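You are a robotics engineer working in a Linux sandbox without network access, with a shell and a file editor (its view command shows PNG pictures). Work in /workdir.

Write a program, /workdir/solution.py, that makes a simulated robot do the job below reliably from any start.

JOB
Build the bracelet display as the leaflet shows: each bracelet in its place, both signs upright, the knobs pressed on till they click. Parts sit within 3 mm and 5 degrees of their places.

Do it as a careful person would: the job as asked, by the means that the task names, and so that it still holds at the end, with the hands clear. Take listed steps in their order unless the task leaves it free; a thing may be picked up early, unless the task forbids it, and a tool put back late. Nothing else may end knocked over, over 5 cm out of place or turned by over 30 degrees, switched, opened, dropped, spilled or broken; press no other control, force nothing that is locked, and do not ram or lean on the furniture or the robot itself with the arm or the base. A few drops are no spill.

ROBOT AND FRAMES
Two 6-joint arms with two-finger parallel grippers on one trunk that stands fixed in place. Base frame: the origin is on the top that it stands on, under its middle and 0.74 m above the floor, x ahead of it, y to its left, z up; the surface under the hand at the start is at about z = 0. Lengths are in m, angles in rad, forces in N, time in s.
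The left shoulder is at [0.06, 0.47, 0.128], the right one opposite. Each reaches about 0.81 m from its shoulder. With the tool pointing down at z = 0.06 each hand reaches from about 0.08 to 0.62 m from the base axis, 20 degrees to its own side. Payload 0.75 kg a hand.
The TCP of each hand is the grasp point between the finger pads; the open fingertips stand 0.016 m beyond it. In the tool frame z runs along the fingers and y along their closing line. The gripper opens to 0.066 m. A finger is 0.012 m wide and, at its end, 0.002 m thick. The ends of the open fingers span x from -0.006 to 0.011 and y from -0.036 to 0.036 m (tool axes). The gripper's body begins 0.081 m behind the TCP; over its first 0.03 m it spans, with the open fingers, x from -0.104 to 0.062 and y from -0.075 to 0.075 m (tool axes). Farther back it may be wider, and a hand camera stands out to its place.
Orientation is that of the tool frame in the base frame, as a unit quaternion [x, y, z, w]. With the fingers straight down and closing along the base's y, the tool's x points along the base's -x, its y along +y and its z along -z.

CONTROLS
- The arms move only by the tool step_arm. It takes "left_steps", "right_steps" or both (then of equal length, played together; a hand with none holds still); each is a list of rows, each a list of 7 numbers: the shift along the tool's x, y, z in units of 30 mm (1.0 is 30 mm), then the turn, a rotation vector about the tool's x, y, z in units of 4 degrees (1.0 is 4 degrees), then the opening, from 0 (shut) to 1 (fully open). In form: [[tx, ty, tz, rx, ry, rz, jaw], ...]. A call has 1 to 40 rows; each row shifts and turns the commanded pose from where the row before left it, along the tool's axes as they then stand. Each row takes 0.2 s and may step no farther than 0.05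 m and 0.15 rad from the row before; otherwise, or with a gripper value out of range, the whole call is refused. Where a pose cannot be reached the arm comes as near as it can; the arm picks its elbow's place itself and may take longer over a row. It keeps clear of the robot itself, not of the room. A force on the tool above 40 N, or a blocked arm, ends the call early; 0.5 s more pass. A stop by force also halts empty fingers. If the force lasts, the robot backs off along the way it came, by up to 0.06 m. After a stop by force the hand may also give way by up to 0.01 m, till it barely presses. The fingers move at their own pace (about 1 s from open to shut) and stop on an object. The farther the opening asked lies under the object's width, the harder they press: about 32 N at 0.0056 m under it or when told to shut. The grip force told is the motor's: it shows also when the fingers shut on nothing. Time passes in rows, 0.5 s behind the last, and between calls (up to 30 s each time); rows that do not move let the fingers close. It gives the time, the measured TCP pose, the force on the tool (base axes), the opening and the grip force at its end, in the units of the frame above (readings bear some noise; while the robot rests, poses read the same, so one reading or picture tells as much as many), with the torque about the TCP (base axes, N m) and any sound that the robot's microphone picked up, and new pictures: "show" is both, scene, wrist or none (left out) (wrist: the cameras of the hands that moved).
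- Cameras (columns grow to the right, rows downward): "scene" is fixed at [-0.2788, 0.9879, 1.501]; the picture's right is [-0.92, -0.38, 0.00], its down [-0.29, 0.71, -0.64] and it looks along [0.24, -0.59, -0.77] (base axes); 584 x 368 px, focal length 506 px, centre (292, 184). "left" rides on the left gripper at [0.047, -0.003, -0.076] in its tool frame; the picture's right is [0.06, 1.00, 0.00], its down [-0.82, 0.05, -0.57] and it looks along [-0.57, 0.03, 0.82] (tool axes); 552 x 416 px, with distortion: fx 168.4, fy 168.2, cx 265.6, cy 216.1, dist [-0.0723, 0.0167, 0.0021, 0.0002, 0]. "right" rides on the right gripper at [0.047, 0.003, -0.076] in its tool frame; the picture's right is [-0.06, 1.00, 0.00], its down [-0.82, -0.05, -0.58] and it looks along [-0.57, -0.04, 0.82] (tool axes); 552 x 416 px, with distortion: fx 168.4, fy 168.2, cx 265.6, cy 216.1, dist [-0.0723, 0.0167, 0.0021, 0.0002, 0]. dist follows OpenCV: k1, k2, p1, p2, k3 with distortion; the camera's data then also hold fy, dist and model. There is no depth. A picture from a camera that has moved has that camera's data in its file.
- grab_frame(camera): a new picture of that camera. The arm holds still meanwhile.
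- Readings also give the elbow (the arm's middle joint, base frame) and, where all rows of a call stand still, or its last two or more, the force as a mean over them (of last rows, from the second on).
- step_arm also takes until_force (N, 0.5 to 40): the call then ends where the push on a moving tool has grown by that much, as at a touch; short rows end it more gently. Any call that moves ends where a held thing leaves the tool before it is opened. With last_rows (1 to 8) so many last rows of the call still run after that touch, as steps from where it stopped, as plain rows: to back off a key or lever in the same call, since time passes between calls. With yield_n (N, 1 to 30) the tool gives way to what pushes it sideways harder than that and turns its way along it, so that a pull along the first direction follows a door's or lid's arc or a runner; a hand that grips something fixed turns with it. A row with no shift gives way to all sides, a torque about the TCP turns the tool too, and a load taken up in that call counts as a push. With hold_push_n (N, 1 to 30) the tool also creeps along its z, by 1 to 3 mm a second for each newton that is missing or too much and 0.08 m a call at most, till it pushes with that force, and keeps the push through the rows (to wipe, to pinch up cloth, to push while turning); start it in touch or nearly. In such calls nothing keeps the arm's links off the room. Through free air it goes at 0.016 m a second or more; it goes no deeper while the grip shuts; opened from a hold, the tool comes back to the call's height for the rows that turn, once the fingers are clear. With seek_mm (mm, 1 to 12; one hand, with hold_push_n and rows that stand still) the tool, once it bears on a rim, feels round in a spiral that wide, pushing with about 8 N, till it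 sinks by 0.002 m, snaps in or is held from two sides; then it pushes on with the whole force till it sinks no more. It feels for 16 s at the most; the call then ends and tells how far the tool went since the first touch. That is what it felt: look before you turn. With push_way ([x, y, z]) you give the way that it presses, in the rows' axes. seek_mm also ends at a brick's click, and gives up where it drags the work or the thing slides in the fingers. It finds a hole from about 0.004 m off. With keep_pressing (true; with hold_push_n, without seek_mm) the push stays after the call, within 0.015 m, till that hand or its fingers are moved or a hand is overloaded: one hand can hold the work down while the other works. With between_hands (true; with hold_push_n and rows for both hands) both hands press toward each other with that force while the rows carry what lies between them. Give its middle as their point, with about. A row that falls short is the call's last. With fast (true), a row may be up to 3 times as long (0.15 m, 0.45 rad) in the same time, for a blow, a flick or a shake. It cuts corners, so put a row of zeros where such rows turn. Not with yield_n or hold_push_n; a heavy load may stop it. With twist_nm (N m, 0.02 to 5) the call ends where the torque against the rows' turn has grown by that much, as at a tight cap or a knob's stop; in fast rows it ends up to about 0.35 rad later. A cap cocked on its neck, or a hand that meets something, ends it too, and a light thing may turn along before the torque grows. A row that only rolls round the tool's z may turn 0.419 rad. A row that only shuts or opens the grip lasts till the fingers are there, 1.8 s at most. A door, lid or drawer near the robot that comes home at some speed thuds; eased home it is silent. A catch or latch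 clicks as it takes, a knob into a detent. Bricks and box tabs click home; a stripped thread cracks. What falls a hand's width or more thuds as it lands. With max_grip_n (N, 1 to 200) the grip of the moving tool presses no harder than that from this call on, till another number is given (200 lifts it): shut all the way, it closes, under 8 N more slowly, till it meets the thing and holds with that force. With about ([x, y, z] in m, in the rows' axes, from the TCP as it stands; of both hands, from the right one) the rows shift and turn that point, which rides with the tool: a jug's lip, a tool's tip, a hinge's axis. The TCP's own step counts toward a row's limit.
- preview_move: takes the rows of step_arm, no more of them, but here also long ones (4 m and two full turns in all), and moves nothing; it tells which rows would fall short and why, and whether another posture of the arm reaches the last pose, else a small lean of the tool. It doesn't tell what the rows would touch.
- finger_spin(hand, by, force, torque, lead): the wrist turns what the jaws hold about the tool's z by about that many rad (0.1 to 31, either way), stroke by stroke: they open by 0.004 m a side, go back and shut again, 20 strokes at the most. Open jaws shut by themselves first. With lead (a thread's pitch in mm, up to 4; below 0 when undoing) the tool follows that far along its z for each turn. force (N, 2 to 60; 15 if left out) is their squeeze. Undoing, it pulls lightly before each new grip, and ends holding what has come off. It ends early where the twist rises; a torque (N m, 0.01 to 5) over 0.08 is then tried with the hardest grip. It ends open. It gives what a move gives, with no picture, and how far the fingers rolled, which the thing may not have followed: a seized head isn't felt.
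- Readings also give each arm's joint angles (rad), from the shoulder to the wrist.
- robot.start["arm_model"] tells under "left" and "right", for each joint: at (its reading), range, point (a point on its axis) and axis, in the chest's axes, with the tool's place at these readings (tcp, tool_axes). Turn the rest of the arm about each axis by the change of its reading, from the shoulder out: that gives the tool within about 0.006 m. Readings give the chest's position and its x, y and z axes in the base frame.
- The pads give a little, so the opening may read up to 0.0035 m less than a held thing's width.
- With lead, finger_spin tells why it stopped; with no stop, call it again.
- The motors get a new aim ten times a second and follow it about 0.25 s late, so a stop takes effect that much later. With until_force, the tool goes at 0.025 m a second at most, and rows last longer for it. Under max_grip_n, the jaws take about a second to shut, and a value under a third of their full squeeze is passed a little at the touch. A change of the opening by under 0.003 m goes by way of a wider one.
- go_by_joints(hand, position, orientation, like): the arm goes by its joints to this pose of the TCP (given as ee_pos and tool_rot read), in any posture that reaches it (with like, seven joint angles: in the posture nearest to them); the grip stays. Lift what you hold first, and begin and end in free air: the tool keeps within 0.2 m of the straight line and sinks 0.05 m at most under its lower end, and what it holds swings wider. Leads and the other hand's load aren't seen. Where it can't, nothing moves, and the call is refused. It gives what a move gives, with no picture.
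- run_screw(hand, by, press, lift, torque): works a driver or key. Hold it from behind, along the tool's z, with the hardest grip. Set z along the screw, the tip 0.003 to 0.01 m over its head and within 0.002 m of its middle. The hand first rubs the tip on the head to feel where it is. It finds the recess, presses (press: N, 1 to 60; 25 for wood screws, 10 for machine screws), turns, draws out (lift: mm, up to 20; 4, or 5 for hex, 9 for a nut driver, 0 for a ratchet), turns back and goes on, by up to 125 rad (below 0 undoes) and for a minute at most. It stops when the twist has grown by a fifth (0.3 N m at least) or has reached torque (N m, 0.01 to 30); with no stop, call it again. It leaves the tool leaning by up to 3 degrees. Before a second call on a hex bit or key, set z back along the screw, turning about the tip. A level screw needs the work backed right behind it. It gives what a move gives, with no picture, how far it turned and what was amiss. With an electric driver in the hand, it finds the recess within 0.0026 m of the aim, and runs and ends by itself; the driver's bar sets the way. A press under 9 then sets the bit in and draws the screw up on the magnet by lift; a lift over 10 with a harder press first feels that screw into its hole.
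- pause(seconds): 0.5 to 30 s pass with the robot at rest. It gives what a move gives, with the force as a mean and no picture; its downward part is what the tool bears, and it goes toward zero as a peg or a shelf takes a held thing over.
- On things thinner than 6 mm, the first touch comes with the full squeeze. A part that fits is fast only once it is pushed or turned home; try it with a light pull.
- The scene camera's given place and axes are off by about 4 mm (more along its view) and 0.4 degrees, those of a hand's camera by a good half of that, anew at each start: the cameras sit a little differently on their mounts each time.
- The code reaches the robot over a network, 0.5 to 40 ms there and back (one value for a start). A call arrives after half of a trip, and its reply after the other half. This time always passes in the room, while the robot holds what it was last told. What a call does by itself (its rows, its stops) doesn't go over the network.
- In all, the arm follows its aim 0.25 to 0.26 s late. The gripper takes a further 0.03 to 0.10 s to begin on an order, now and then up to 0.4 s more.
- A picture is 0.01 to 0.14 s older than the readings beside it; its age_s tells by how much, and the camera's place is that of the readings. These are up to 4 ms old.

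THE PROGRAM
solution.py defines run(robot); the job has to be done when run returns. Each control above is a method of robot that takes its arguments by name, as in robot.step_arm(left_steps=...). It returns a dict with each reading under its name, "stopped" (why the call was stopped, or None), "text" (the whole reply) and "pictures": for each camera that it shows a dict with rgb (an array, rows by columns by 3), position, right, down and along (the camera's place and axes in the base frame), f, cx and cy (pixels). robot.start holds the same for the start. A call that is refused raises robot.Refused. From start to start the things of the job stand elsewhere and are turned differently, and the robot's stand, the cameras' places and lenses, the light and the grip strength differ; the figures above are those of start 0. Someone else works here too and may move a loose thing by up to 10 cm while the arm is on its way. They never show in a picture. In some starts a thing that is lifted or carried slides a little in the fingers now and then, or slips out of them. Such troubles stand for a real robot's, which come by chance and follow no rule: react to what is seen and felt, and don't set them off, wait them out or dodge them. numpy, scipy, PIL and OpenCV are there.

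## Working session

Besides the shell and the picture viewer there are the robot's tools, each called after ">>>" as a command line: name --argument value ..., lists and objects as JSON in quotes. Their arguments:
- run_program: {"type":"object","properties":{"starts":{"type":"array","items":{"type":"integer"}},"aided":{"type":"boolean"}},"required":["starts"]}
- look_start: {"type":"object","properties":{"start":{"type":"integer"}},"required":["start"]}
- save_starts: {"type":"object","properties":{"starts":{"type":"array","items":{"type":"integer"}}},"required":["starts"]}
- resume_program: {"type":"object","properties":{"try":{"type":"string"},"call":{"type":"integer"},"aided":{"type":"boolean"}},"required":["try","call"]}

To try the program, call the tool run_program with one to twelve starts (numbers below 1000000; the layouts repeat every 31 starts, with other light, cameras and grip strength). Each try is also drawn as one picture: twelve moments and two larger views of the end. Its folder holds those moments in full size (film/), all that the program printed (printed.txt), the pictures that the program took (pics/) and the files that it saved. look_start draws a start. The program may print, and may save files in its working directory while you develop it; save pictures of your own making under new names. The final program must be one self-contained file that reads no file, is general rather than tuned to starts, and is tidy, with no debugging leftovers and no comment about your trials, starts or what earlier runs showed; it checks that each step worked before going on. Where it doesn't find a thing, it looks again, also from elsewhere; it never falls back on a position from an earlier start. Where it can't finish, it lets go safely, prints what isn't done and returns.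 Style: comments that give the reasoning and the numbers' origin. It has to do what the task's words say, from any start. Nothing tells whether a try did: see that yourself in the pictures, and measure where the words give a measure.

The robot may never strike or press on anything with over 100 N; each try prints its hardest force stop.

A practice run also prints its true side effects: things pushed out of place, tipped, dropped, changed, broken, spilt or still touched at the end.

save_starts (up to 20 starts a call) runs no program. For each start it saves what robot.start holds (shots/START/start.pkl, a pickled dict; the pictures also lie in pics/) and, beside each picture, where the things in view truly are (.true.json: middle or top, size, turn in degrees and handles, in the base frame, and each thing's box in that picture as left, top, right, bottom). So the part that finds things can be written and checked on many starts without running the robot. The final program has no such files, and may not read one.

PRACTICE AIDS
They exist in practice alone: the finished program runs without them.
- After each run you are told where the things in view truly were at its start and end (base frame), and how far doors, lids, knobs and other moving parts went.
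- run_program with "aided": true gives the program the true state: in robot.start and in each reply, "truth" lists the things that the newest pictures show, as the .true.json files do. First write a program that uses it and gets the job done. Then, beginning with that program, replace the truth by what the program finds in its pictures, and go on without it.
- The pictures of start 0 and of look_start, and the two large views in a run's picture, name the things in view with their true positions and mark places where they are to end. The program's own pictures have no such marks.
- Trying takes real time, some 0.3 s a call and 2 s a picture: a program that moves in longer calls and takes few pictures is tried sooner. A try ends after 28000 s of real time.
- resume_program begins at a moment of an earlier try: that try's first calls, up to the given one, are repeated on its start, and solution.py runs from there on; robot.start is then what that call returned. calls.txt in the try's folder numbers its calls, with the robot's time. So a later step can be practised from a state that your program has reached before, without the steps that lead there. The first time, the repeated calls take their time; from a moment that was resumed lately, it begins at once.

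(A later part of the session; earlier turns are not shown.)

```bash
cd /workdir; ls; wc -l src/*.py dev/*.py; cat src/10_core.py
```

```text
build.py
dev
mont.py
pics
runs
shots
solution.py
src
start0
tmp
   123 src/10_core.py
   231 src/20_pictures.py
    26 src/25_parts.py
    61 src/27_ringfit.py
   162 src/30_arm.py
    88 src/40_calibration.py
    23 dev/an1.py
    56 dev/an2.py
    26 dev/an3.py
    44 dev/an4.py
    21 dev/an5.py
    20 dev/an6.py
    22 dev/an7.py
    43 dev/an8.py
    67 dev/devlib.py
    20 dev/e1.py
    50 dev/e2.py
     7 dev/guard.py
    21 dev/logtail.py
    16 dev/mont.py
    66 dev/off.py
   691 dev/prog.py
    63 dev/shape.py
    22 dev/t1.py
    27 dev/t10.py
    12 dev/t11.py
    10 dev/t12.py
    12 dev/t13.py
    14 dev/t14.py
    13 dev/t2.py
     6 dev/t3.py
    36 dev/t4.py
    22 dev/t5.py
     8 dev/t6.py
    27 dev/t7.py
    15 dev/t8.py
    38 dev/t9.py
    54 dev/vis0.py
  2263 total
import itertools

import cv2
import numpy as np
from scipy.optimize import least_squares
from scipy.spatial import cKDTree
from scipy.spatial.transform import Rotation

cv2.setNumThreads(1)
MM = 0.001
DEG = np.pi / 180
UP = np.array([0.0, 0.0, 1.0])


# ------------------------------------------------------------------ poses (4 x 4 matrices)

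def unit(v):
    return v / np.maximum(np.linalg.norm(v, axis=-1, keepdims=True), 1e-12)


def wrap(angle):
    return (angle + np.pi) % (2 * np.pi) - np.pi


def turn(axis, angle):
    """Pose(s) turned about x, y or z (axis 0, 1, 2)."""
    angle = np.asarray(angle, float)
    pose = np.zeros(angle.shape + (4, 4))
    i, j = (axis + 1) % 3, (axis + 2) % 3
    pose[..., axis, axis] = pose[..., 3, 3] = 1
    pose[..., i, i] = pose[..., j, j] = np.cos(angle)
    pose[..., j, i] = np.sin(angle)
    pose[..., i, j] = -np.sin(angle)
    return pose


def shift(x=0.0, y=0.0, z=0.0):
    pose = np.tile(np.eye(4), np.broadcast(x, y, z).shape + (1, 1))
    pose[..., 0, 3], pose[..., 1, 3], pose[..., 2, 3] = x, y, z
    return pose


def inverse(pose):
    return np.linalg.inv(pose)


def apply(pose, points):
    """Points moved by a pose; of several poses, each moves all the points."""
    place = pose[..., :3, 3]
    return points @ np.swapaxes(pose[..., :3, :3], -1, -2) + (place[..., None, :] if np.ndim(points) > 1 and pose.ndim > 2 else place)


def nudged(pose, step):
    """The pose shifted by step[:3] and turned about its own origin by step[3:], in outer axes."""
    out = shift(*np.moveaxis(pose[..., :3, 3] + step[..., :3], -1, 0))
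    out[..., :3, :3] = Rotation.from_rotvec(step[..., 3:]).as_matrix() @ pose[..., :3, :3]
    return out


def difference(a, b):
    """The step with which nudged(b, step) is a."""
    turned = Rotation.from_matrix(a[..., :3, :3] @ np.swapaxes(b[..., :3, :3], -1, -2))
    return np.concatenate([a[..., :3, 3] - b[..., :3, 3], turned.as_rotvec()], -1)


def heading(pose):
    return np.arctan2(pose[..., 1, 0], pose[..., 0, 0])


def tilt(pose):
    return np.arccos(np.clip(pose[..., 2, 2], -1, 1))


def flat(x, y, yaw=0.0, z=0.0):
    return shift(x, y, z) @ turn(2, yaw)


def hand_pose(position, yaw=0.0, lean=0.0, roll=0.0):
    """Fingers down; with a lean they point ahead, towards the yaw, with the camera behind them."""
    return shift(*position) @ turn(2, yaw) @ turn(1, np.pi - lean) @ turn(0, roll)


# ------------------------------------------------------------------ shapes (lists of convex pieces)

def box(x, y, z):
    return np.array([(a, b, c) for a in x for b in y for c in z]) * MM


def lathe(profile, sides=32):
    """A convex body of revolution from (radius, height) pairs in mm."""
    a = np.arange(sides) * 2 * np.pi / sides
    return np.vstack([np.c_[r * np.cos(a), r * np.sin(a), np.full(sides, z)] for r, z in profile]) * MM


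def hoop(profile, count=20):
    """A ring with this convex section, cut into convex segments."""
    rim = lathe(profile, count).reshape(len(profile), count, 3)
    return [np.vstack([rim[:, k - 1], rim[:, k]]) for k in range(count)]


def rounded_box(x, y, z, radius):
    ball = unit(np.array([(a, b, c) for a in (0, 1, 2) for b in (0, 1, 2) for c in (0, 1, 2)][1:], float))
    signs = box((-1, 1), (-1, 1), (-1, 1)) / MM
    return np.vstack([corner + (ball - 1) * sign * radius * MM for corner, sign in zip(box(x, y, z), signs)])


# One finger in tool axes (mm), y counted outwards from its tip; triangulated from hand-camera pictures.
FINGER = [np.array(p) * MM for p in (
    [(-1, 0, 16), (8.5, 0, 16), (9.3, 3, 14), (-1, 3, 14), (20, 6, -38), (20, 26, -38), (-26, 7, -50), (-26, 27, -50)],
    [(x, y, z) for y in (7, 28) for x, z in ((20, -38), (28, -48), (25, -59), (20, -81), (-19, -81), (-22, -59), (-26, -50))])]
# Straight edges of a finger's outline: two ends (mm), and the way to the background.
FINGER_EDGES = [((-1.9, 0.15, 12.5), (-23.6, 6.3, -46.0), (-1, 0, 0)), ((7.5, 0, 16.2), (0, -0.2, 15.6), (0, 0, 1)),
                ((9.3, 2.9, 13.4), (16.05, 17.6, -20.3), (1, 0, 0)), ((-18.4, 7.75, -60.4), (-18.45, 7.75, -66.4), (-1, 0, 0)),
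                ((16.95, 7.5, -55.2), (5.95, 7.5, -55.2), (0, 0, 1))]
# Rail, housing on the far side, camera and wrist: the task's figures, split up as the pictures show them.
PALM = [box((-28, 28), (-75, 75), (-115, -81)), box((-122, -55), (-26, 26), (-150, -83)),
        box((35, 62), (-15, 15), (-100, -72)), box((-40, 35), (-35, 35), (-200, -115))]
TIP = np.array([3.7, 0, 16]) * MM      # middle of the fingertips
FULL_OPENING = 66 * MM


def fingers(opening):
    return [(piece + [0, opening / 2, 0]) * [1, side, 1] for side in (-1, 1) for piece in FINGER]
```

```bash
cd /workdir; cat src/20_pictures.py src/25_parts.py
```

```text
# ------------------------------------------------------------------ pictures

WORK_AREA = np.array([[-0.08, -0.60], [0.68, 0.40]])      # the part of the table that the hands can reach


def grid(low, high, cell):
    """Points (rows: y, columns: x) that cover a rectangle of the table."""
    x, y = np.meshgrid(np.arange(low[0], high[0], cell), np.arange(low[1], high[1], cell))
    return np.stack([x, y, 0 * x], -1)


def sample(image, pixels, way=cv2.INTER_LINEAR):
    pixels = pixels.astype(np.float32)
    return cv2.remap(image, pixels[..., 0], pixels[..., 1], way, borderMode=cv2.BORDER_REPLICATE)


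class Paint:
    """Ranges of brightness, redness and yellowness (see View.colour); several ranges are alternatives."""

    SOFTNESS = np.float32([0.2, 0.05, 0.06])

    def __init__(self, *ranges):
        self.ranges = np.float32(ranges)

    def match(self, colour):
        best = 0
        for low, high in self.ranges.transpose(0, 2, 1):
            beyond = (colour - np.clip(colour, low, high)) / self.SOFTNESS
            best = np.maximum(best, np.exp(-0.5 * (beyond ** 2).sum(-1)))
        return best


class View:
    """A hand camera's picture, with its lens and its camera's pose (x right, y down, z along the view)."""

    def __init__(self, picture, arm):
        self.rgb = np.asarray(picture["rgb"])
        self.focal = np.array([picture["f"], picture["fy"]])
        self.centre = np.array([picture["cx"], picture["cy"]])
        self.dist = np.array(picture["dist"], float)
        self.arm, self.joints, self.opening = arm, arm.joints.copy(), arm.opening
        self.update()
        # Most of the work area is bare table: its colour, out of the shadows, tells exposure and colour cast.
        pixels = self.project(grid(*WORK_AREA, 0.015).reshape(-1, 3))
        seen = self.read(self.rgb, pixels[self.shows(pixels)]).astype(np.float32)
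        seen = seen[np.argsort(seen.sum(1))][len(seen) // 2:len(seen) * 9 // 10]
        self.white = np.median(seen, axis=0) if len(seen) else np.float32([200, 200, 200])

    def update(self):
        """Take the camera's pose from the arm's calibration, and mask the fingers."""
        self.tool = self.arm.tool(self.joints)
        self.pose = self.tool @ self.arm.mount
        self.hidden = cv2.dilate(self.mask(fingers(self.opening), self.tool), np.ones((5, 5), np.uint8))
        self.hidden[-30:] = 1      # the palm may show along the lower border

    def colour(self, rgb):
        """Brightness, redness and yellowness: logarithms of the ratios to the table, whose colour is thus (0, 0, 0)."""
        logs = np.log(np.maximum(rgb, 0) / self.white + np.float32(0.05)) - np.float32(0.05)
        return logs @ np.float32([[1 / 3, 1, 0.5], [1 / 3, -1, 0.5], [1 / 3, 0, -1]])

    def project(self, points):
        p = (points - self.pose[:3, 3]) @ self.pose[:3, :3]
        # Points far outside the picture, or behind the camera, are held at three focal lengths.
        z = np.maximum(p[..., 2], np.hypot(p[..., 0], p[..., 1]) / 3 + 1e-9)
        x, y = p[..., 0] / z, p[..., 1] / z
        r2 = x * x + y * y
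        k1, k2, p1, p2, k3 = self.dist
        a = 1 + r2 * (k1 + r2 * (k2 + r2 * k3))
        return np.stack([x * a + 2 * p1 * x * y + p2 * (r2 + 2 * x * x),
                         y * a + 2 * p2 * x * y + p1 * (r2 + 2 * y * y)], -1) * self.focal + self.centre

    def read(self, image, pixels):
        height, width = self.rgb.shape[:2]
        at = np.clip(np.rint(pixels).astype(int), 0, [width - 1, height - 1])
        return image[at[..., 1], at[..., 0]]

    def shows(self, pixels, hidden=None):
        height, width = self.rgb.shape[:2]
        inside = ((pixels >= 3) & (pixels <= [width - 4, height - 4])).all(-1)
        return inside & (self.read(self.hidden if hidden is None else hidden, pixels) == 0)

    def rims(self, pieces, pose, spacing=None):
        """For each piece, points round its silhouette (its corners, or so many pixels apart) and the rim's direction there."""
        eye = apply(inverse(pose), self.pose[:3, 3])
        for piece in pieces:
            rays = piece - eye
            ahead = unit(unit(rays).mean(0))
            a = unit(np.cross(ahead, [0.27, 0.53, 0.8]))
            plane = (rays @ np.c_[a, np.cross(ahead, a)] / np.maximum(rays @ ahead, 1e-4)[:, None]).astype(np.float32)
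            corners = cv2.convexHull(plane, returnPoints=False)[:, 0]
            if cv2.contourArea(plane[corners], oriented=True) < 0:
                corners = corners[::-1]
            corners = np.r_[corners, corners[0]]
            arc = np.r_[0, np.cumsum(np.linalg.norm(np.diff(unit(rays[corners]), axis=0), axis=1) + 1e-9)]
            if spacing is None:
                at = np.sort(np.r_[arc[:-1], np.arange(0, arc[-1], 0.08)])
            else:
                at = np.linspace(0, arc[-1], max(8, int(arc[-1] * self.focal[0] / spacing)), endpoint=False)
            edge = np.clip(np.searchsorted(arc, at, side="right") - 1, 0, len(arc) - 2)
            along = np.diff(piece[corners], axis=0)[edge]
            points = piece[corners[edge]] + along * ((at - arc[edge]) / np.diff(arc)[edge])[:, None]
            yield apply(pose, points), unit(along) @ pose[:3, :3].T

    def mask(self, pieces, pose):
        mask = np.zeros(self.rgb.shape[:2], np.uint8)
        for points, _ in self.rims(pieces, pose):
            if ((points - self.pose[:3, 3]) @ self.pose[:3, 2]).max() > 0:
                cv2.fillPoly(mask, [np.rint(self.project(points) * 8).astype(np.int32)], 1, shift=3)
        return mask

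    def covered(self, others):
        """What these (pieces, pose) pairs may hide."""
        return cv2.dilate(sum((self.mask(*other) for other in others), np.zeros_like(self.hidden)), np.ones((5, 5), np.uint8))

    def normals(self, points, along):
        pixels = self.project(points)
        return pixels, unit(self.project(points + 1e-4 * along) - pixels)[:, ::-1] * [1, -1]

    def outline(self, pieces, pose, hidden, spacing=3):
        """Points on the outline of all pieces together: in space, in the picture, and the outward normals."""
        points, along = (np.vstack(a) for a in zip(*self.rims(pieces, pose, spacing)))
        pixels, normals = self.normals(points, along)
        keep = self.shows(pixels, hidden)
        if len(pieces) > 1:
            keep &= self.read(self.mask(pieces, pose), pixels + 1.8 * normals) == 0
        return points[keep], pixels[keep], normals[keep]

    def edges(self, pixels, normals, reach, paint):
        """Along each normal, the best edge within the reach (pixels) with the paint on its inner side; and how good it is, 0 to 1."""
        steps = np.arange(-reach - 2.5, reach + 2.6, 0.5)
        values = sample(self.rgb.astype(np.float32), pixels[:, None] + steps[:, None] * normals[:, None], cv2.INTER_CUBIC)
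        slope = np.linalg.norm(values[:, 6:-2] - values[:, 2:-6], axis=2)      # over 2 pixels: about the blur's width
        peak = (slope[:, 1:-1] >= slope[:, 2:]) & (slope[:, 1:-1] > slope[:, :-2])
        match = paint.match(self.colour(values))
        contrast = slope[:, 1:-1] / (values[:, 5:-5].mean(2) + 0.2 * self.white.mean())
        merit = peak * contrast / (contrast + 0.15) * (0.15 + 0.85 * match[:, 1:-9]) * (1 - 0.75 * match[:, 9:-1])
        steps = steps[5:-5]
        best = np.argmax(merit * (1 - 0.4 * np.abs(steps) / reach), axis=1)
        rows = np.arange(len(pixels))
        before, at, after = (slope[rows, best + k] for k in range(3))
        offset = steps[best] + np.clip(0.25 * (before - after) / np.minimum(before - 2 * at + after, -1e-6), -0.5, 0.5)
        return pixels + offset[:, None] * normals, merit[rows, best]


class Fit:
    """Moves a shape until its outline lies on the edges in the pictures.

    faces: (pieces, paint) pairs. spread: how far it may shift along and turn about the axes of frame (standard deviations).
    reach: how far off it may be at first, in pixels. others: (pieces, pose) pairs that may hide it.
    """

    def __init__(self, faces, pose, views, spread, reach, frame=None, others=()):
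        self.faces, self.views, self.first = faces, views, pose
        self.frame = shift(*pose[:3, 3]) if frame is None else frame
        self.hidden = [view.hidden | view.covered(others) for view in views]
        self.step, self.prior = np.zeros(6), np.diag(np.array(spread, float) ** -2)
        self.pose, self.information, self.shown, self.support = pose, self.prior, 0, 0.0
        while reach > 3:
            self.improve(int(reach))
            reach *= 0.6
        self.improve(3)
        self.improve(2)

    def at(self, step):
        return self.frame @ nudged(np.eye(4), step) @ inverse(self.frame) @ self.first

    def improve(self, reach):
        rows = []
        around = [self.at(self.step + 1e-5 * e) @ inverse(self.pose) for e in np.eye(6)]
        for view, hidden in zip(self.views, self.hidden):
            for pieces, paint in self.faces:
                points, pixels, normals = view.outline(pieces, self.pose, hidden)
                if len(points):
                    found, merit = view.edges(pixels, normals, reach, paint)
                    slopes = ((view.project(apply(np.array(around), points)) - pixels) * normals).sum(-1).T / 1e-5
                    rows.append(np.c_[slopes, ((found - pixels) * normals).sum(1), merit * view.shows(found, hidden)])
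        if not rows:
            return
        rows = np.vstack(rows)
        slopes, gaps, trust = rows[:, :6], rows[:, 6], np.clip(rows[:, 7] / 0.4, 0, 1) ** 2
        change = np.zeros(6)
        for scale in np.geomspace(reach / 2, max(0.4, reach / 6), 8):      # far points count less and less
            weights = trust / (1 + ((gaps - slopes @ change) / scale) ** 2) / (1.2 * scale) ** 2
            self.information = slopes.T @ (weights[:, None] * slopes) + self.prior
            change = np.linalg.solve(self.information, slopes.T @ (weights * gaps) - self.prior @ self.step)
        self.step = self.step + change
        self.pose = self.at(self.step)
        self.shown = len(rows)
        self.support = np.mean((np.abs(gaps - slopes @ change) < 1) * np.sqrt(trust))      # the share of the outline that is borne out

    def doubt(self):
        """The standard deviations that are left, in the order of the spread."""
        return np.sqrt(np.diag(np.linalg.inv(self.information)))


def search(views, paint, stencils, yaws, low, high, count=3, cell=3 * MM):
    """The best places on the table for a pattern of paint, as (score, pose) pairs.

    stencils: (height, inside, outside); the last two tell of x and y (mm) whether the paint should be there, or should not.
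    """
    margin = 0.15 if len(yaws) > 1 else 0.06
    points = grid(np.subtract(low, margin), np.add(high, margin), cell)
    matches = [paint.match(view.colour(view.rgb)) for view in views]
    layers = []
    for height, _, _ in stencils:
        total, weight = np.zeros((2, *points.shape[:2]), np.float32)
        for view, match in zip(views, matches):
            pixels = view.project(points + height * MM * UP)
            nearness = view.shows(pixels) * np.linalg.norm(points - view.pose[:3, 3], axis=-1) ** -6
            total += sample(match, pixels) * nearness
            weight += nearness
        layers.append((total / (weight + 1e-6), np.float32(weight > 0)))
    half = int(margin / cell)
    around = grid([-half, -half], [half + 1, half + 1], 1) * cell / MM
    scores = np.zeros((len(yaws), *points.shape[:2]), np.float32)
    for score, yaw in zip(scores, yaws):
        x, y, _ = np.moveaxis(apply(turn(2, -yaw), around), -1, 0)
        for (_, inside, outside), (layer, seen) in zip(stencils, layers):
            for sign, kernel in ((1, np.float32(inside(x, y))), (-1, np.float32(outside(x, y)))):
                if kernel.any():      # what is out of sight counts for nothing, but two thirds in sight are enough
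                    shown = np.maximum(cv2.filter2D(seen, -1, kernel), 0.65 * kernel.sum())
                    score += sign * cv2.filter2D(layer, -1, kernel) / shown / len(stencils)
    best = np.where(((points[..., :2] >= low) & (points[..., :2] <= high)).all(-1), scores.max(0), -1)
    places = []
    for _ in range(count):
        at = np.unravel_index(best.argmax(), best.shape)
        places.append((float(best[at]), flat(*points[at][:2], yaws[scores[:, at[0], at[1]].argmax()])))
        best[np.linalg.norm(points - points[at], axis=-1) < 0.02] = -1
    return places


# ------------------------------------------------------------------ the parts (mm; measured in pictures)

WALNUT = Paint([(-1.7, -0.6), (0.1, 0.45), (-0.08, 0.4)])
BEECH = Paint([(-0.9, -0.1), (0.12, 0.35), (0.25, 0.7)])
BLACK = Paint([(-3, -1.0), (-0.15, 0.1), (-0.3, 0.1)])

PEGS = [shift(14 * MM, side * 62 * MM, 20 * MM) for side in (1, -1)]      # left and right, as seen from the front
BASE_FACES = [([rounded_box((-60, 60), (-115, 115), (0.4, 20.1), 3.5)], WALNUT)] + [
    ([apply(peg, lathe([(6, 0), (6, 22), (4.5, 24)], 16))], BEECH) for peg in PEGS]


def rectangle(length, width, band=0):
    """A stencil's area: a rectangle, or a band round it."""
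    def area(x, y):
        beyond = np.maximum(np.abs(x) - length / 2, np.abs(y) - width / 2)
        return (beyond > 0) & (beyond < band) if band else beyond < 0
    return area


def annulus(inner, outer):
    return lambda x, y: (np.hypot(x, y) >= inner) & (np.hypot(x, y) < outer)


BASE_STENCILS = [(15, rectangle(112, 222), rectangle(130, 240, 20))]
```

```bash
cd /workdir; cat src/27_ringfit.py src/30_arm.py src/40_calibration.py
```

```text
RING = hoop([(23, 4), (23, 14), (25, 18), (28.6, 18), (30.7, 14), (30.7, 4), (28.6, 0), (25, 0)])
KNOT_ANGLES = np.arange(0, 360, 1.0) * DEG


def fit_ring(views, pose, others=(), reach=10 * MM):
    """Centre a bracelet in the plane of this pose and turn its x to the knot. Gives the pose, and how clearly ring and knot show.

    A braid has no clean outline, and the white and grey ones differ from the table mostly by their texture. So the look
    of ring and background is learnt on the spot, and the silhouette is moved to where the pixels look most like ring.
    """
    cell = 0.6 * MM
    half = int((0.046 + reach) / cell)
    plane = grid([-half, -half], [half + 1, half + 1], 1) * cell + 9 * MM * UP
    radius = np.hypot(plane[..., 0], plane[..., 1])

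    def blur(image, size):
        return cv2.GaussianBlur(image, (0, 0), size * MM / cell)

    hidden = [view.hidden | view.covered(others) for view in views]
    for reach in (reach, reach / 2, 2 * MM):
        steps = int(reach / cell)
        places, knots, clearness = 0, 0, []
        for view, covered in zip(views, hidden):
            pixels = view.project(apply(pose, plane))
            shown = view.shows(pixels, covered)
            colour = view.colour(sample(view.rgb, pixels))
            texture = np.log(blur(np.abs(blur(colour[..., 0], 0.5) - blur(colour[..., 0], 1.5)), 1.3) + 0.008)
            looks = np.dstack([blur(colour, 0.8), texture])
            ring = sample(view.mask(RING, pose).astype(np.float32), pixels)
            near = blur(ring, 1.5)
            inside, outside = shown & (near > 0.7), shown & (near < 0.1) & (radius < 0.048)
            if min(inside.sum(), outside.sum()) < 500:
                continue
            odds = blur(likelihood(looks, inside) - likelihood(looks, outside), 0.5)
            evidence = np.float32(np.tanh(odds / 2) * shown)
            places = places + cv2.matchTemplate(evidence, ring[steps:-steps, steps:-steps], cv2.TM_CCORR)
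            beyond = evidence * (near < 0.3)
            knots = knots + cv2.filter2D(beyond, -1, np.float32(radius < 5.5 * MM)[half - 10:half + 11, half - 10:half + 11])
            clearness.append((evidence[inside].mean() - evidence[outside].mean()) / 2)
        if not clearness:
            return pose, 0.0, 0.0
        places = cv2.resize(places, None, fx=3, fy=3, interpolation=cv2.INTER_CUBIC)
        row, column = (np.array(np.unravel_index(places.argmax(), places.shape)) - 1) / 3 - steps
        pose = pose @ shift(column * cell, row * cell)
    circle = [half + column, half + row] + 33 * MM / cell * np.c_[np.cos(KNOT_ANGLES), np.sin(KNOT_ANGLES)]
    knots = sample(knots, circle[None])[0] * (cell / MM) ** 2 / len(clearness)
    angle = KNOT_ANGLES[knots.argmax()]
    lead = knots.max() - knots[np.abs(wrap(KNOT_ANGLES - angle)) > 20 * DEG].max()      # mm² more than anywhere else
    weights = np.maximum(knots - knots.max() + 15, 0) * (np.abs(wrap(KNOT_ANGLES - angle)) < 12 * DEG)
    angle += weights @ wrap(KNOT_ANGLES - angle) / weights.sum()
    return pose @ turn(2, angle), float(np.mean(clearness)), float(lead)


def likelihood(looks, among):
    """Log density of each pixel's looks under a heavy-tailed bell that is fitted to the chosen pixels."""
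    chosen = looks[among]
    spread = np.cov(chosen.T) + np.diag([0.05, 0.006, 0.008, 0.1]) ** 2
    gaps = looks - chosen.mean(0)
    return -0.5 * np.log(np.linalg.det(spread)) - 6 * np.log1p(((gaps @ np.linalg.inv(spread)) * gaps).sum(-1) / 8)


# ------------------------------------------------------------------ an arm

class Interrupted(Exception):
    """A move ended early: by force, or because the held thing left the fingers."""


class Arm:
    """Kinematics and motion. Joint angles are as the motors read them; poses are the true ones."""

    JOINTS = [0, 1, 3, 4, 5, 6]      # the third of the seven listed joints does not move

    def __init__(self, robot, side):
        self.robot, self.side = robot, side
        start = robot.start
        model = start["arm_model"][side]
        points = np.array(model["point"])
        self.shoulder = points[1] + start["chest position"]
        upper = points[3] - points[1]
        self.upper, self.fore = np.linalg.norm(upper), np.linalg.norm(points[5] - points[3])
        self.hand = np.linalg.norm(model["tcp"] - points[5])
        self.sign = np.where([1, 0, 0, 1, 0, 1], np.sign(model["axis"][0][2]), 1.0)      # the left arm is mirrored
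        waist = self.sign[0] * model["at"][0]
        self.crook = np.arctan2(upper[:2] @ [np.cos(waist), np.sin(waist)], upper[2]) - model["at"][1]
        self.limits = np.array(model["range"])[self.JOINTS]
        self.offsets = np.zeros(6)      # true angles less read ones; calibration finds them
        self.take(start)
        # The task's figures for the camera's mount; calibration refines it.
        self.given_mount = shift(47 * MM, 2.9 * MM * self.sign[0], -75.4 * MM)
        self.given_mount[:3, :3] = Rotation.from_matrix(np.array(
            [[-0.06, -0.817, -0.5736], [0.9982, -0.049, -0.0348], [0, -0.5746, 0.8184]])
            * np.outer([1, self.sign[0], 1], [self.sign[0], 1, 1])).as_matrix()
        self.mount = self.given_mount
        self.command = self.joints.copy()
        self.command_known = False
        self.way = np.ones(6)           # which way each joint was last driven
        self.learnt = np.zeros((2, 6))  # what the lag has beyond the usual, for each way
        self.jaw = 1.0

    def take(self, reply):
        self.reply = reply
        joints = np.array(reply[self.side + "_joint angles"])[self.JOINTS]
        # The tool's pose is told more finely than the angles (0.1 mm against 1.5 mrad), so it is used to refine them.
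        pose = shift(*reply[self.side + "_ee_pos"])
        pose[:3, :3] = Rotation.from_quat(reply[self.side + "_tool_rot"]).as_matrix()
        gaps = difference(self.forward(joints + 1e-6 * np.eye(7, 6, -1)), pose) / np.repeat([0.1 * MM, 0.7e-3], 3)
        slopes = (gaps[1:] - gaps[0]) / 1e-6
        self.joints = joints - np.linalg.solve(slopes @ slopes.T + np.eye(6) / 1.5e-3 ** 2, slopes @ gaps[0])
        self.opening = reply[self.side + "_grip_width"]

    def forward(self, angles):
        q = np.moveaxis(angles * self.sign, -1, 0)
        return (shift(*self.shoulder) @ turn(2, q[0]) @ turn(1, q[1] + self.crook) @ shift(z=self.upper)
                @ turn(1, q[2] - self.crook) @ shift(z=self.fore)
                @ turn(2, q[3]) @ turn(1, q[4]) @ turn(2, q[5]) @ shift(z=self.hand))

    def tool(self, joints=None):
        return self.forward((self.joints if joints is None else joints) + self.offsets)

    def solve(self, pose):
        """Joints (elbow up) for the pose(s), and the room left to the nearest limit in rad; below 0: out of reach."""
        wrist = pose[..., :3, 3] - self.hand * pose[..., :3, 2] - self.shoulder
        waist, radius = np.arctan2(wrist[..., 1], wrist[..., 0]), np.hypot(wrist[..., 0], wrist[..., 1])
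        cosine = ((wrist ** 2).sum(-1) - self.upper ** 2 - self.fore ** 2) / (2 * self.upper * self.fore)
        bend = np.arccos(np.clip(cosine, -1, 1))
        rise = np.arctan2(radius, wrist[..., 2]) - np.arctan2(self.fore * np.sin(bend), self.upper + self.fore * np.cos(bend))
        rest = turn(1, -rise - bend) @ turn(2, -waist) @ pose
        joints = self.sign * np.stack([waist, rise - self.crook, bend + self.crook, np.arctan2(rest[..., 1, 2], rest[..., 0, 2]),
                                       np.arccos(np.clip(rest[..., 2, 2], -1, 1)), np.arctan2(rest[..., 2, 1], -rest[..., 2, 0])], -1)
        joints = joints - self.offsets
        room = np.minimum(joints - self.limits[:, 0], self.limits[:, 1] - joints).min(-1) - 0.06      # 0.06: the largest lag
        # A nearly straight elbow or wrist turns small moves into wide swings.
        room = np.minimum(room, np.minimum(np.where(cosine < 1, bend, 1 - cosine) - 0.3, joints[..., 4] - 0.3))
        return joints, np.minimum(room, 1.9 - np.abs(joints[..., 3]))

    def lag(self, joints, way):
        """How far a command has to lead the joints that are driven this way: sag and friction, as measured in free air."""
        radius = self.upper * np.sin(joints[1] + self.crook) + self.fore * np.sin(joints[1] + joints[2])
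        sag = np.array([0, -49 * radius, -5, 0, 0, 0])
        friction = np.array([3, 11 + 17 * radius, 9, 3, 3, 3.5])
        return (sag + way * friction) / 1000 + np.where(way > 0, *self.learnt)

    def rows_to(self, command):
        """The rows that take the commanded pose to these joint angles."""
        for count in itertools.count(int(np.abs(command - self.command).sum() / 0.3) + 1):
            poses = self.forward(np.linspace(self.command, command, count + 1))
            steps = inverse(poses[:-1]) @ poses[1:]
            shifts, turns = steps[:, :3, 3], Rotation.from_matrix(steps[:, :3, :3]).as_rotvec()
            if np.linalg.norm(shifts, axis=1).max() < 0.045 and np.linalg.norm(turns, axis=1).max() < 0.14:      # a row's limits
                break
        rows = np.c_[shifts / 0.03, turns / (4 * DEG), np.full(count, self.jaw)].tolist()
        self.command = command
        return rows

    def send(self, rows, **options):
        for first in range(0, len(rows), 40):
            last_part = first + 40 >= len(rows)
            self.take(self.robot.step_arm(**{self.side + "_steps": rows[first:first + 40]}, **(options if last_part else {})))
            if self.reply["stopped"] or "short" in self.reply["text"]:
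                self.lose_command()
                raise Interrupted(self.reply["stopped"] or "a pose was not reached")

    def lose_command(self):
        """The robot has moved the commanded pose by itself: guess it, until anchor() sets it anew."""
        self.command = self.joints + (self.lag(self.joints, self.way) + self.lag(self.joints, -self.way)) / 2
        self.command_known = False

    def anchor(self):
        """Rows are relative; go_by_joints is absolute, so it makes the commanded pose known. Free air only."""
        if not self.command_known:
            pose = self.forward(self.command)
            try:
                self.take(self.robot.go_by_joints(hand=self.side, position=pose[:3, 3].tolist(), like=np.insert(self.command, 2, 0).tolist(),
                                                  orientation=Rotation.from_matrix(pose[:3, :3]).as_quat().tolist()))
                self.command_known = not self.reply["stopped"]
            except self.robot.Refused:
                pass

    def follow(self, path, still=0, **options):
        """Drive through these joint angles, each joint led by its lag."""
        rows, last = [], self.joints
        for joints in path:
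            moving = np.abs(joints - last) > 0.0015      # one encoder count
            self.way = np.where(moving, np.sign(joints - last), self.way)
            last = np.where(moving, joints, last)
            rows += self.rows_to(joints + self.lag(joints, self.way))
        self.send(rows + [[0.0] * 6 + [float(self.jaw)]] * still, **options)

    def line(self, pose, step=0.02, start=None):
        """Joints along the straight line to the pose."""
        start = self.tool() if start is None else start
        way = difference(pose, start)
        count = int(max(np.linalg.norm(way[:3]) / step, np.linalg.norm(way[3:]) / 0.12)) + 1
        joints, room = self.solve(np.array([nudged(start, way * k / count) for k in range(1, count + 1)]))
        if room.min() < -0.05 or np.abs(np.diff(joints, axis=0)).max(initial=0) > 1:
            raise Interrupted("a pose is out of reach")
        return joints

    def learn(self, goal, gain):
        """What is left to the goal in free air is lag that wasn't allowed for."""
        rows = (self.way < 0).astype(int), np.arange(6)
        self.learnt[rows] = np.clip(self.learnt[rows] + gain * (goal - self.joints), -0.02, 0.02)

    def settle(self, pose, point=TIP, within=1.0 * MM, height=1.5 * MM, tries=8):
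        """Come to rest in free air with this point of the tool at its place; gives the error left."""
        goal = self.solve(pose)[0]
        for attempt in range(tries + 1):
            error = apply(self.tool(), point) - apply(pose, point)
            askew = np.linalg.norm(difference(self.tool(), pose)[3:])
            if attempt == tries or (np.hypot(*error[:2]) < within and abs(error[2]) < height and askew < 0.7 * DEG):
                return error
            if attempt:
                self.learn(goal, 0.6)
            self.follow([goal])

    def grip(self, opening, still=1, **options):
        self.jaw = np.clip(opening / FULL_OPENING, 0, 1)
        self.send([[0.0] * 6 + [float(self.jaw)]] * still, **options)

    def look(self):
        return View(self.robot.grab_frame(camera=self.side)["pictures"][self.side], self)


# ------------------------------------------------------------------ calibration

class Calibration:
    """Finds each arm's joint offsets and its camera's mount.

    The fingers' outline ties the camera to the tool. The base, a plate of known size that lies flat on the table,
    is the target: seen from several postures, it has to come out at one place.
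    """

    def __init__(self, arms):
        self.arms = arms
        self.mounts = {arm: np.zeros(6) for arm in arms}
        self.places = []         # x, y and yaw of the base; a new one whenever it has been moved
        self.evidence = []       # (arm, place, misfit as a function of the arm's values and the base's pose, weight)
        for arm in arms:         # the fingertips lie no more than "some millimetres" from where they are read
            def stray(own, base, arm=arm, joints=arm.joints):
                return (arm.forward(joints + own[:, :6]) - arm.forward(joints))[:, :3, 3]
            self.evidence.append((arm, None, stray, np.eye(3) / (4 * MM) ** 2))

    def see_fingers(self, view):
        """Fit the mount to the straight edges of the fingers."""
        arm = view.arm
        points, along, outwards = [], [], []
        for side in (-1, 1):
            for a, b, out in FINGER_EDGES:
                count = int(np.linalg.norm(np.subtract(b, a)) / 5) + 4
                points.append((np.linspace(a, b, count) * MM + [0, view.opening / 2, 0]) * [1, side, 1])
                along += [unit(points[-1][-1] - points[-1][0])] * count
                outwards += [out] * count
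        points, along, outwards = np.vstack(points), np.array(along), np.array(outwards)

        def seen(step, points):
            view.pose = nudged(arm.given_mount, step)
            return view.project(points)

        step, spread = self.mounts[arm], np.repeat([2 * MM, 0.2 * DEG], 3)      # the task's figures for the mount's error
        for reach in (16, 12, 8, 5, 3, 3):
            pixels = seen(step, points)
            normals = view.normals(points, along)[1]
            normals *= np.sign(((view.project(points + 1e-4 * outwards) - pixels) * normals).sum(1))[:, None]
            found, merit = view.edges(pixels, normals, reach, BLACK)
            scale = max(0.3, reach / 6)
            result = least_squares(lambda s: np.r_[((seen(s, points) - found) * normals).sum(1) * (merit > 0.25) / scale, s / spread / 2],
                                   step, loss="cauchy", x_scale=spread)
            step = result.x
        good = np.mean((np.abs(result.fun[:-6]) < 2) & (merit > 0.25)) > 0.5
        if good:
            self.evidence.append((arm, None, lambda own, base: own[:, 6:] - step, result.jac.T @ result.jac / 4))
            self.solve()
        view.update()
        return good

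    def see_base(self, view, fit):
        """Add the base's pose as this picture shows it."""
        arm, joints, seen = view.arm, view.joints, inverse(view.pose) @ fit.pose

        def misfit(own, base):
            return difference(arm.forward(joints + own[:, :6]) @ nudged(arm.given_mount, own[:, 6:]) @ seen, base)

        noise = np.diag(np.repeat([0.4 * MM, 1.2e-3], 3) ** 2)      # what the encoders' counts leave open
        self.evidence.append((arm, len(self.places) - 1, misfit, np.linalg.inv(np.linalg.inv(fit.information) + noise)))
        self.solve()

    def base(self):
        return flat(*self.places[-1])

    def solve(self):
        # The task's 2 to 6 degrees at the tool come mostly from the two rolling joints of the wrist.
        spread = np.tile([0.02, 0.01, 0.01, 0.04, 0.02, 0.04] + [2 * MM] * 3 + [0.2 * DEG] * 3, len(self.arms))
        values = np.concatenate([np.r_[arm.offsets, self.mounts[arm]] for arm in self.arms] + self.places)
        prior = np.diag(np.r_[spread ** -2, np.full(3 * len(self.places), 1e-9)])
        nudges = np.vstack([np.zeros(len(values)), 1e-6 * np.eye(len(values))])
        for _ in range(6):
            matrix, pull = prior.copy(), -prior @ values
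            own, places = np.split(values + nudges, [len(spread)], axis=1)
            for arm, place, misfit, weight in self.evidence:
                base = None if place is None else flat(*places[:, 3 * place:3 * place + 3].T)
                misfits = misfit(own[:, 12 * self.arms.index(arm):][:, :12], base)
                slopes = (misfits[1:] - misfits[0]) / 1e-6
                weight = weight / np.sqrt(1 + misfits[0] @ weight @ misfits[0] / 16)      # no picture pulls harder than one of 4 sigma
                matrix += slopes @ weight @ slopes.T
                pull -= slopes @ weight @ misfits[0]
            values = values + np.linalg.solve(matrix, pull)
        for arm, own in zip(self.arms, values[:len(spread)].reshape(-1, 12)):
            arm.offsets, self.mounts[arm], arm.mount = own[:6], own[6:], nudged(arm.given_mount, own[6:])
        self.places = list(values[len(spread):].reshape(-1, 3))
```

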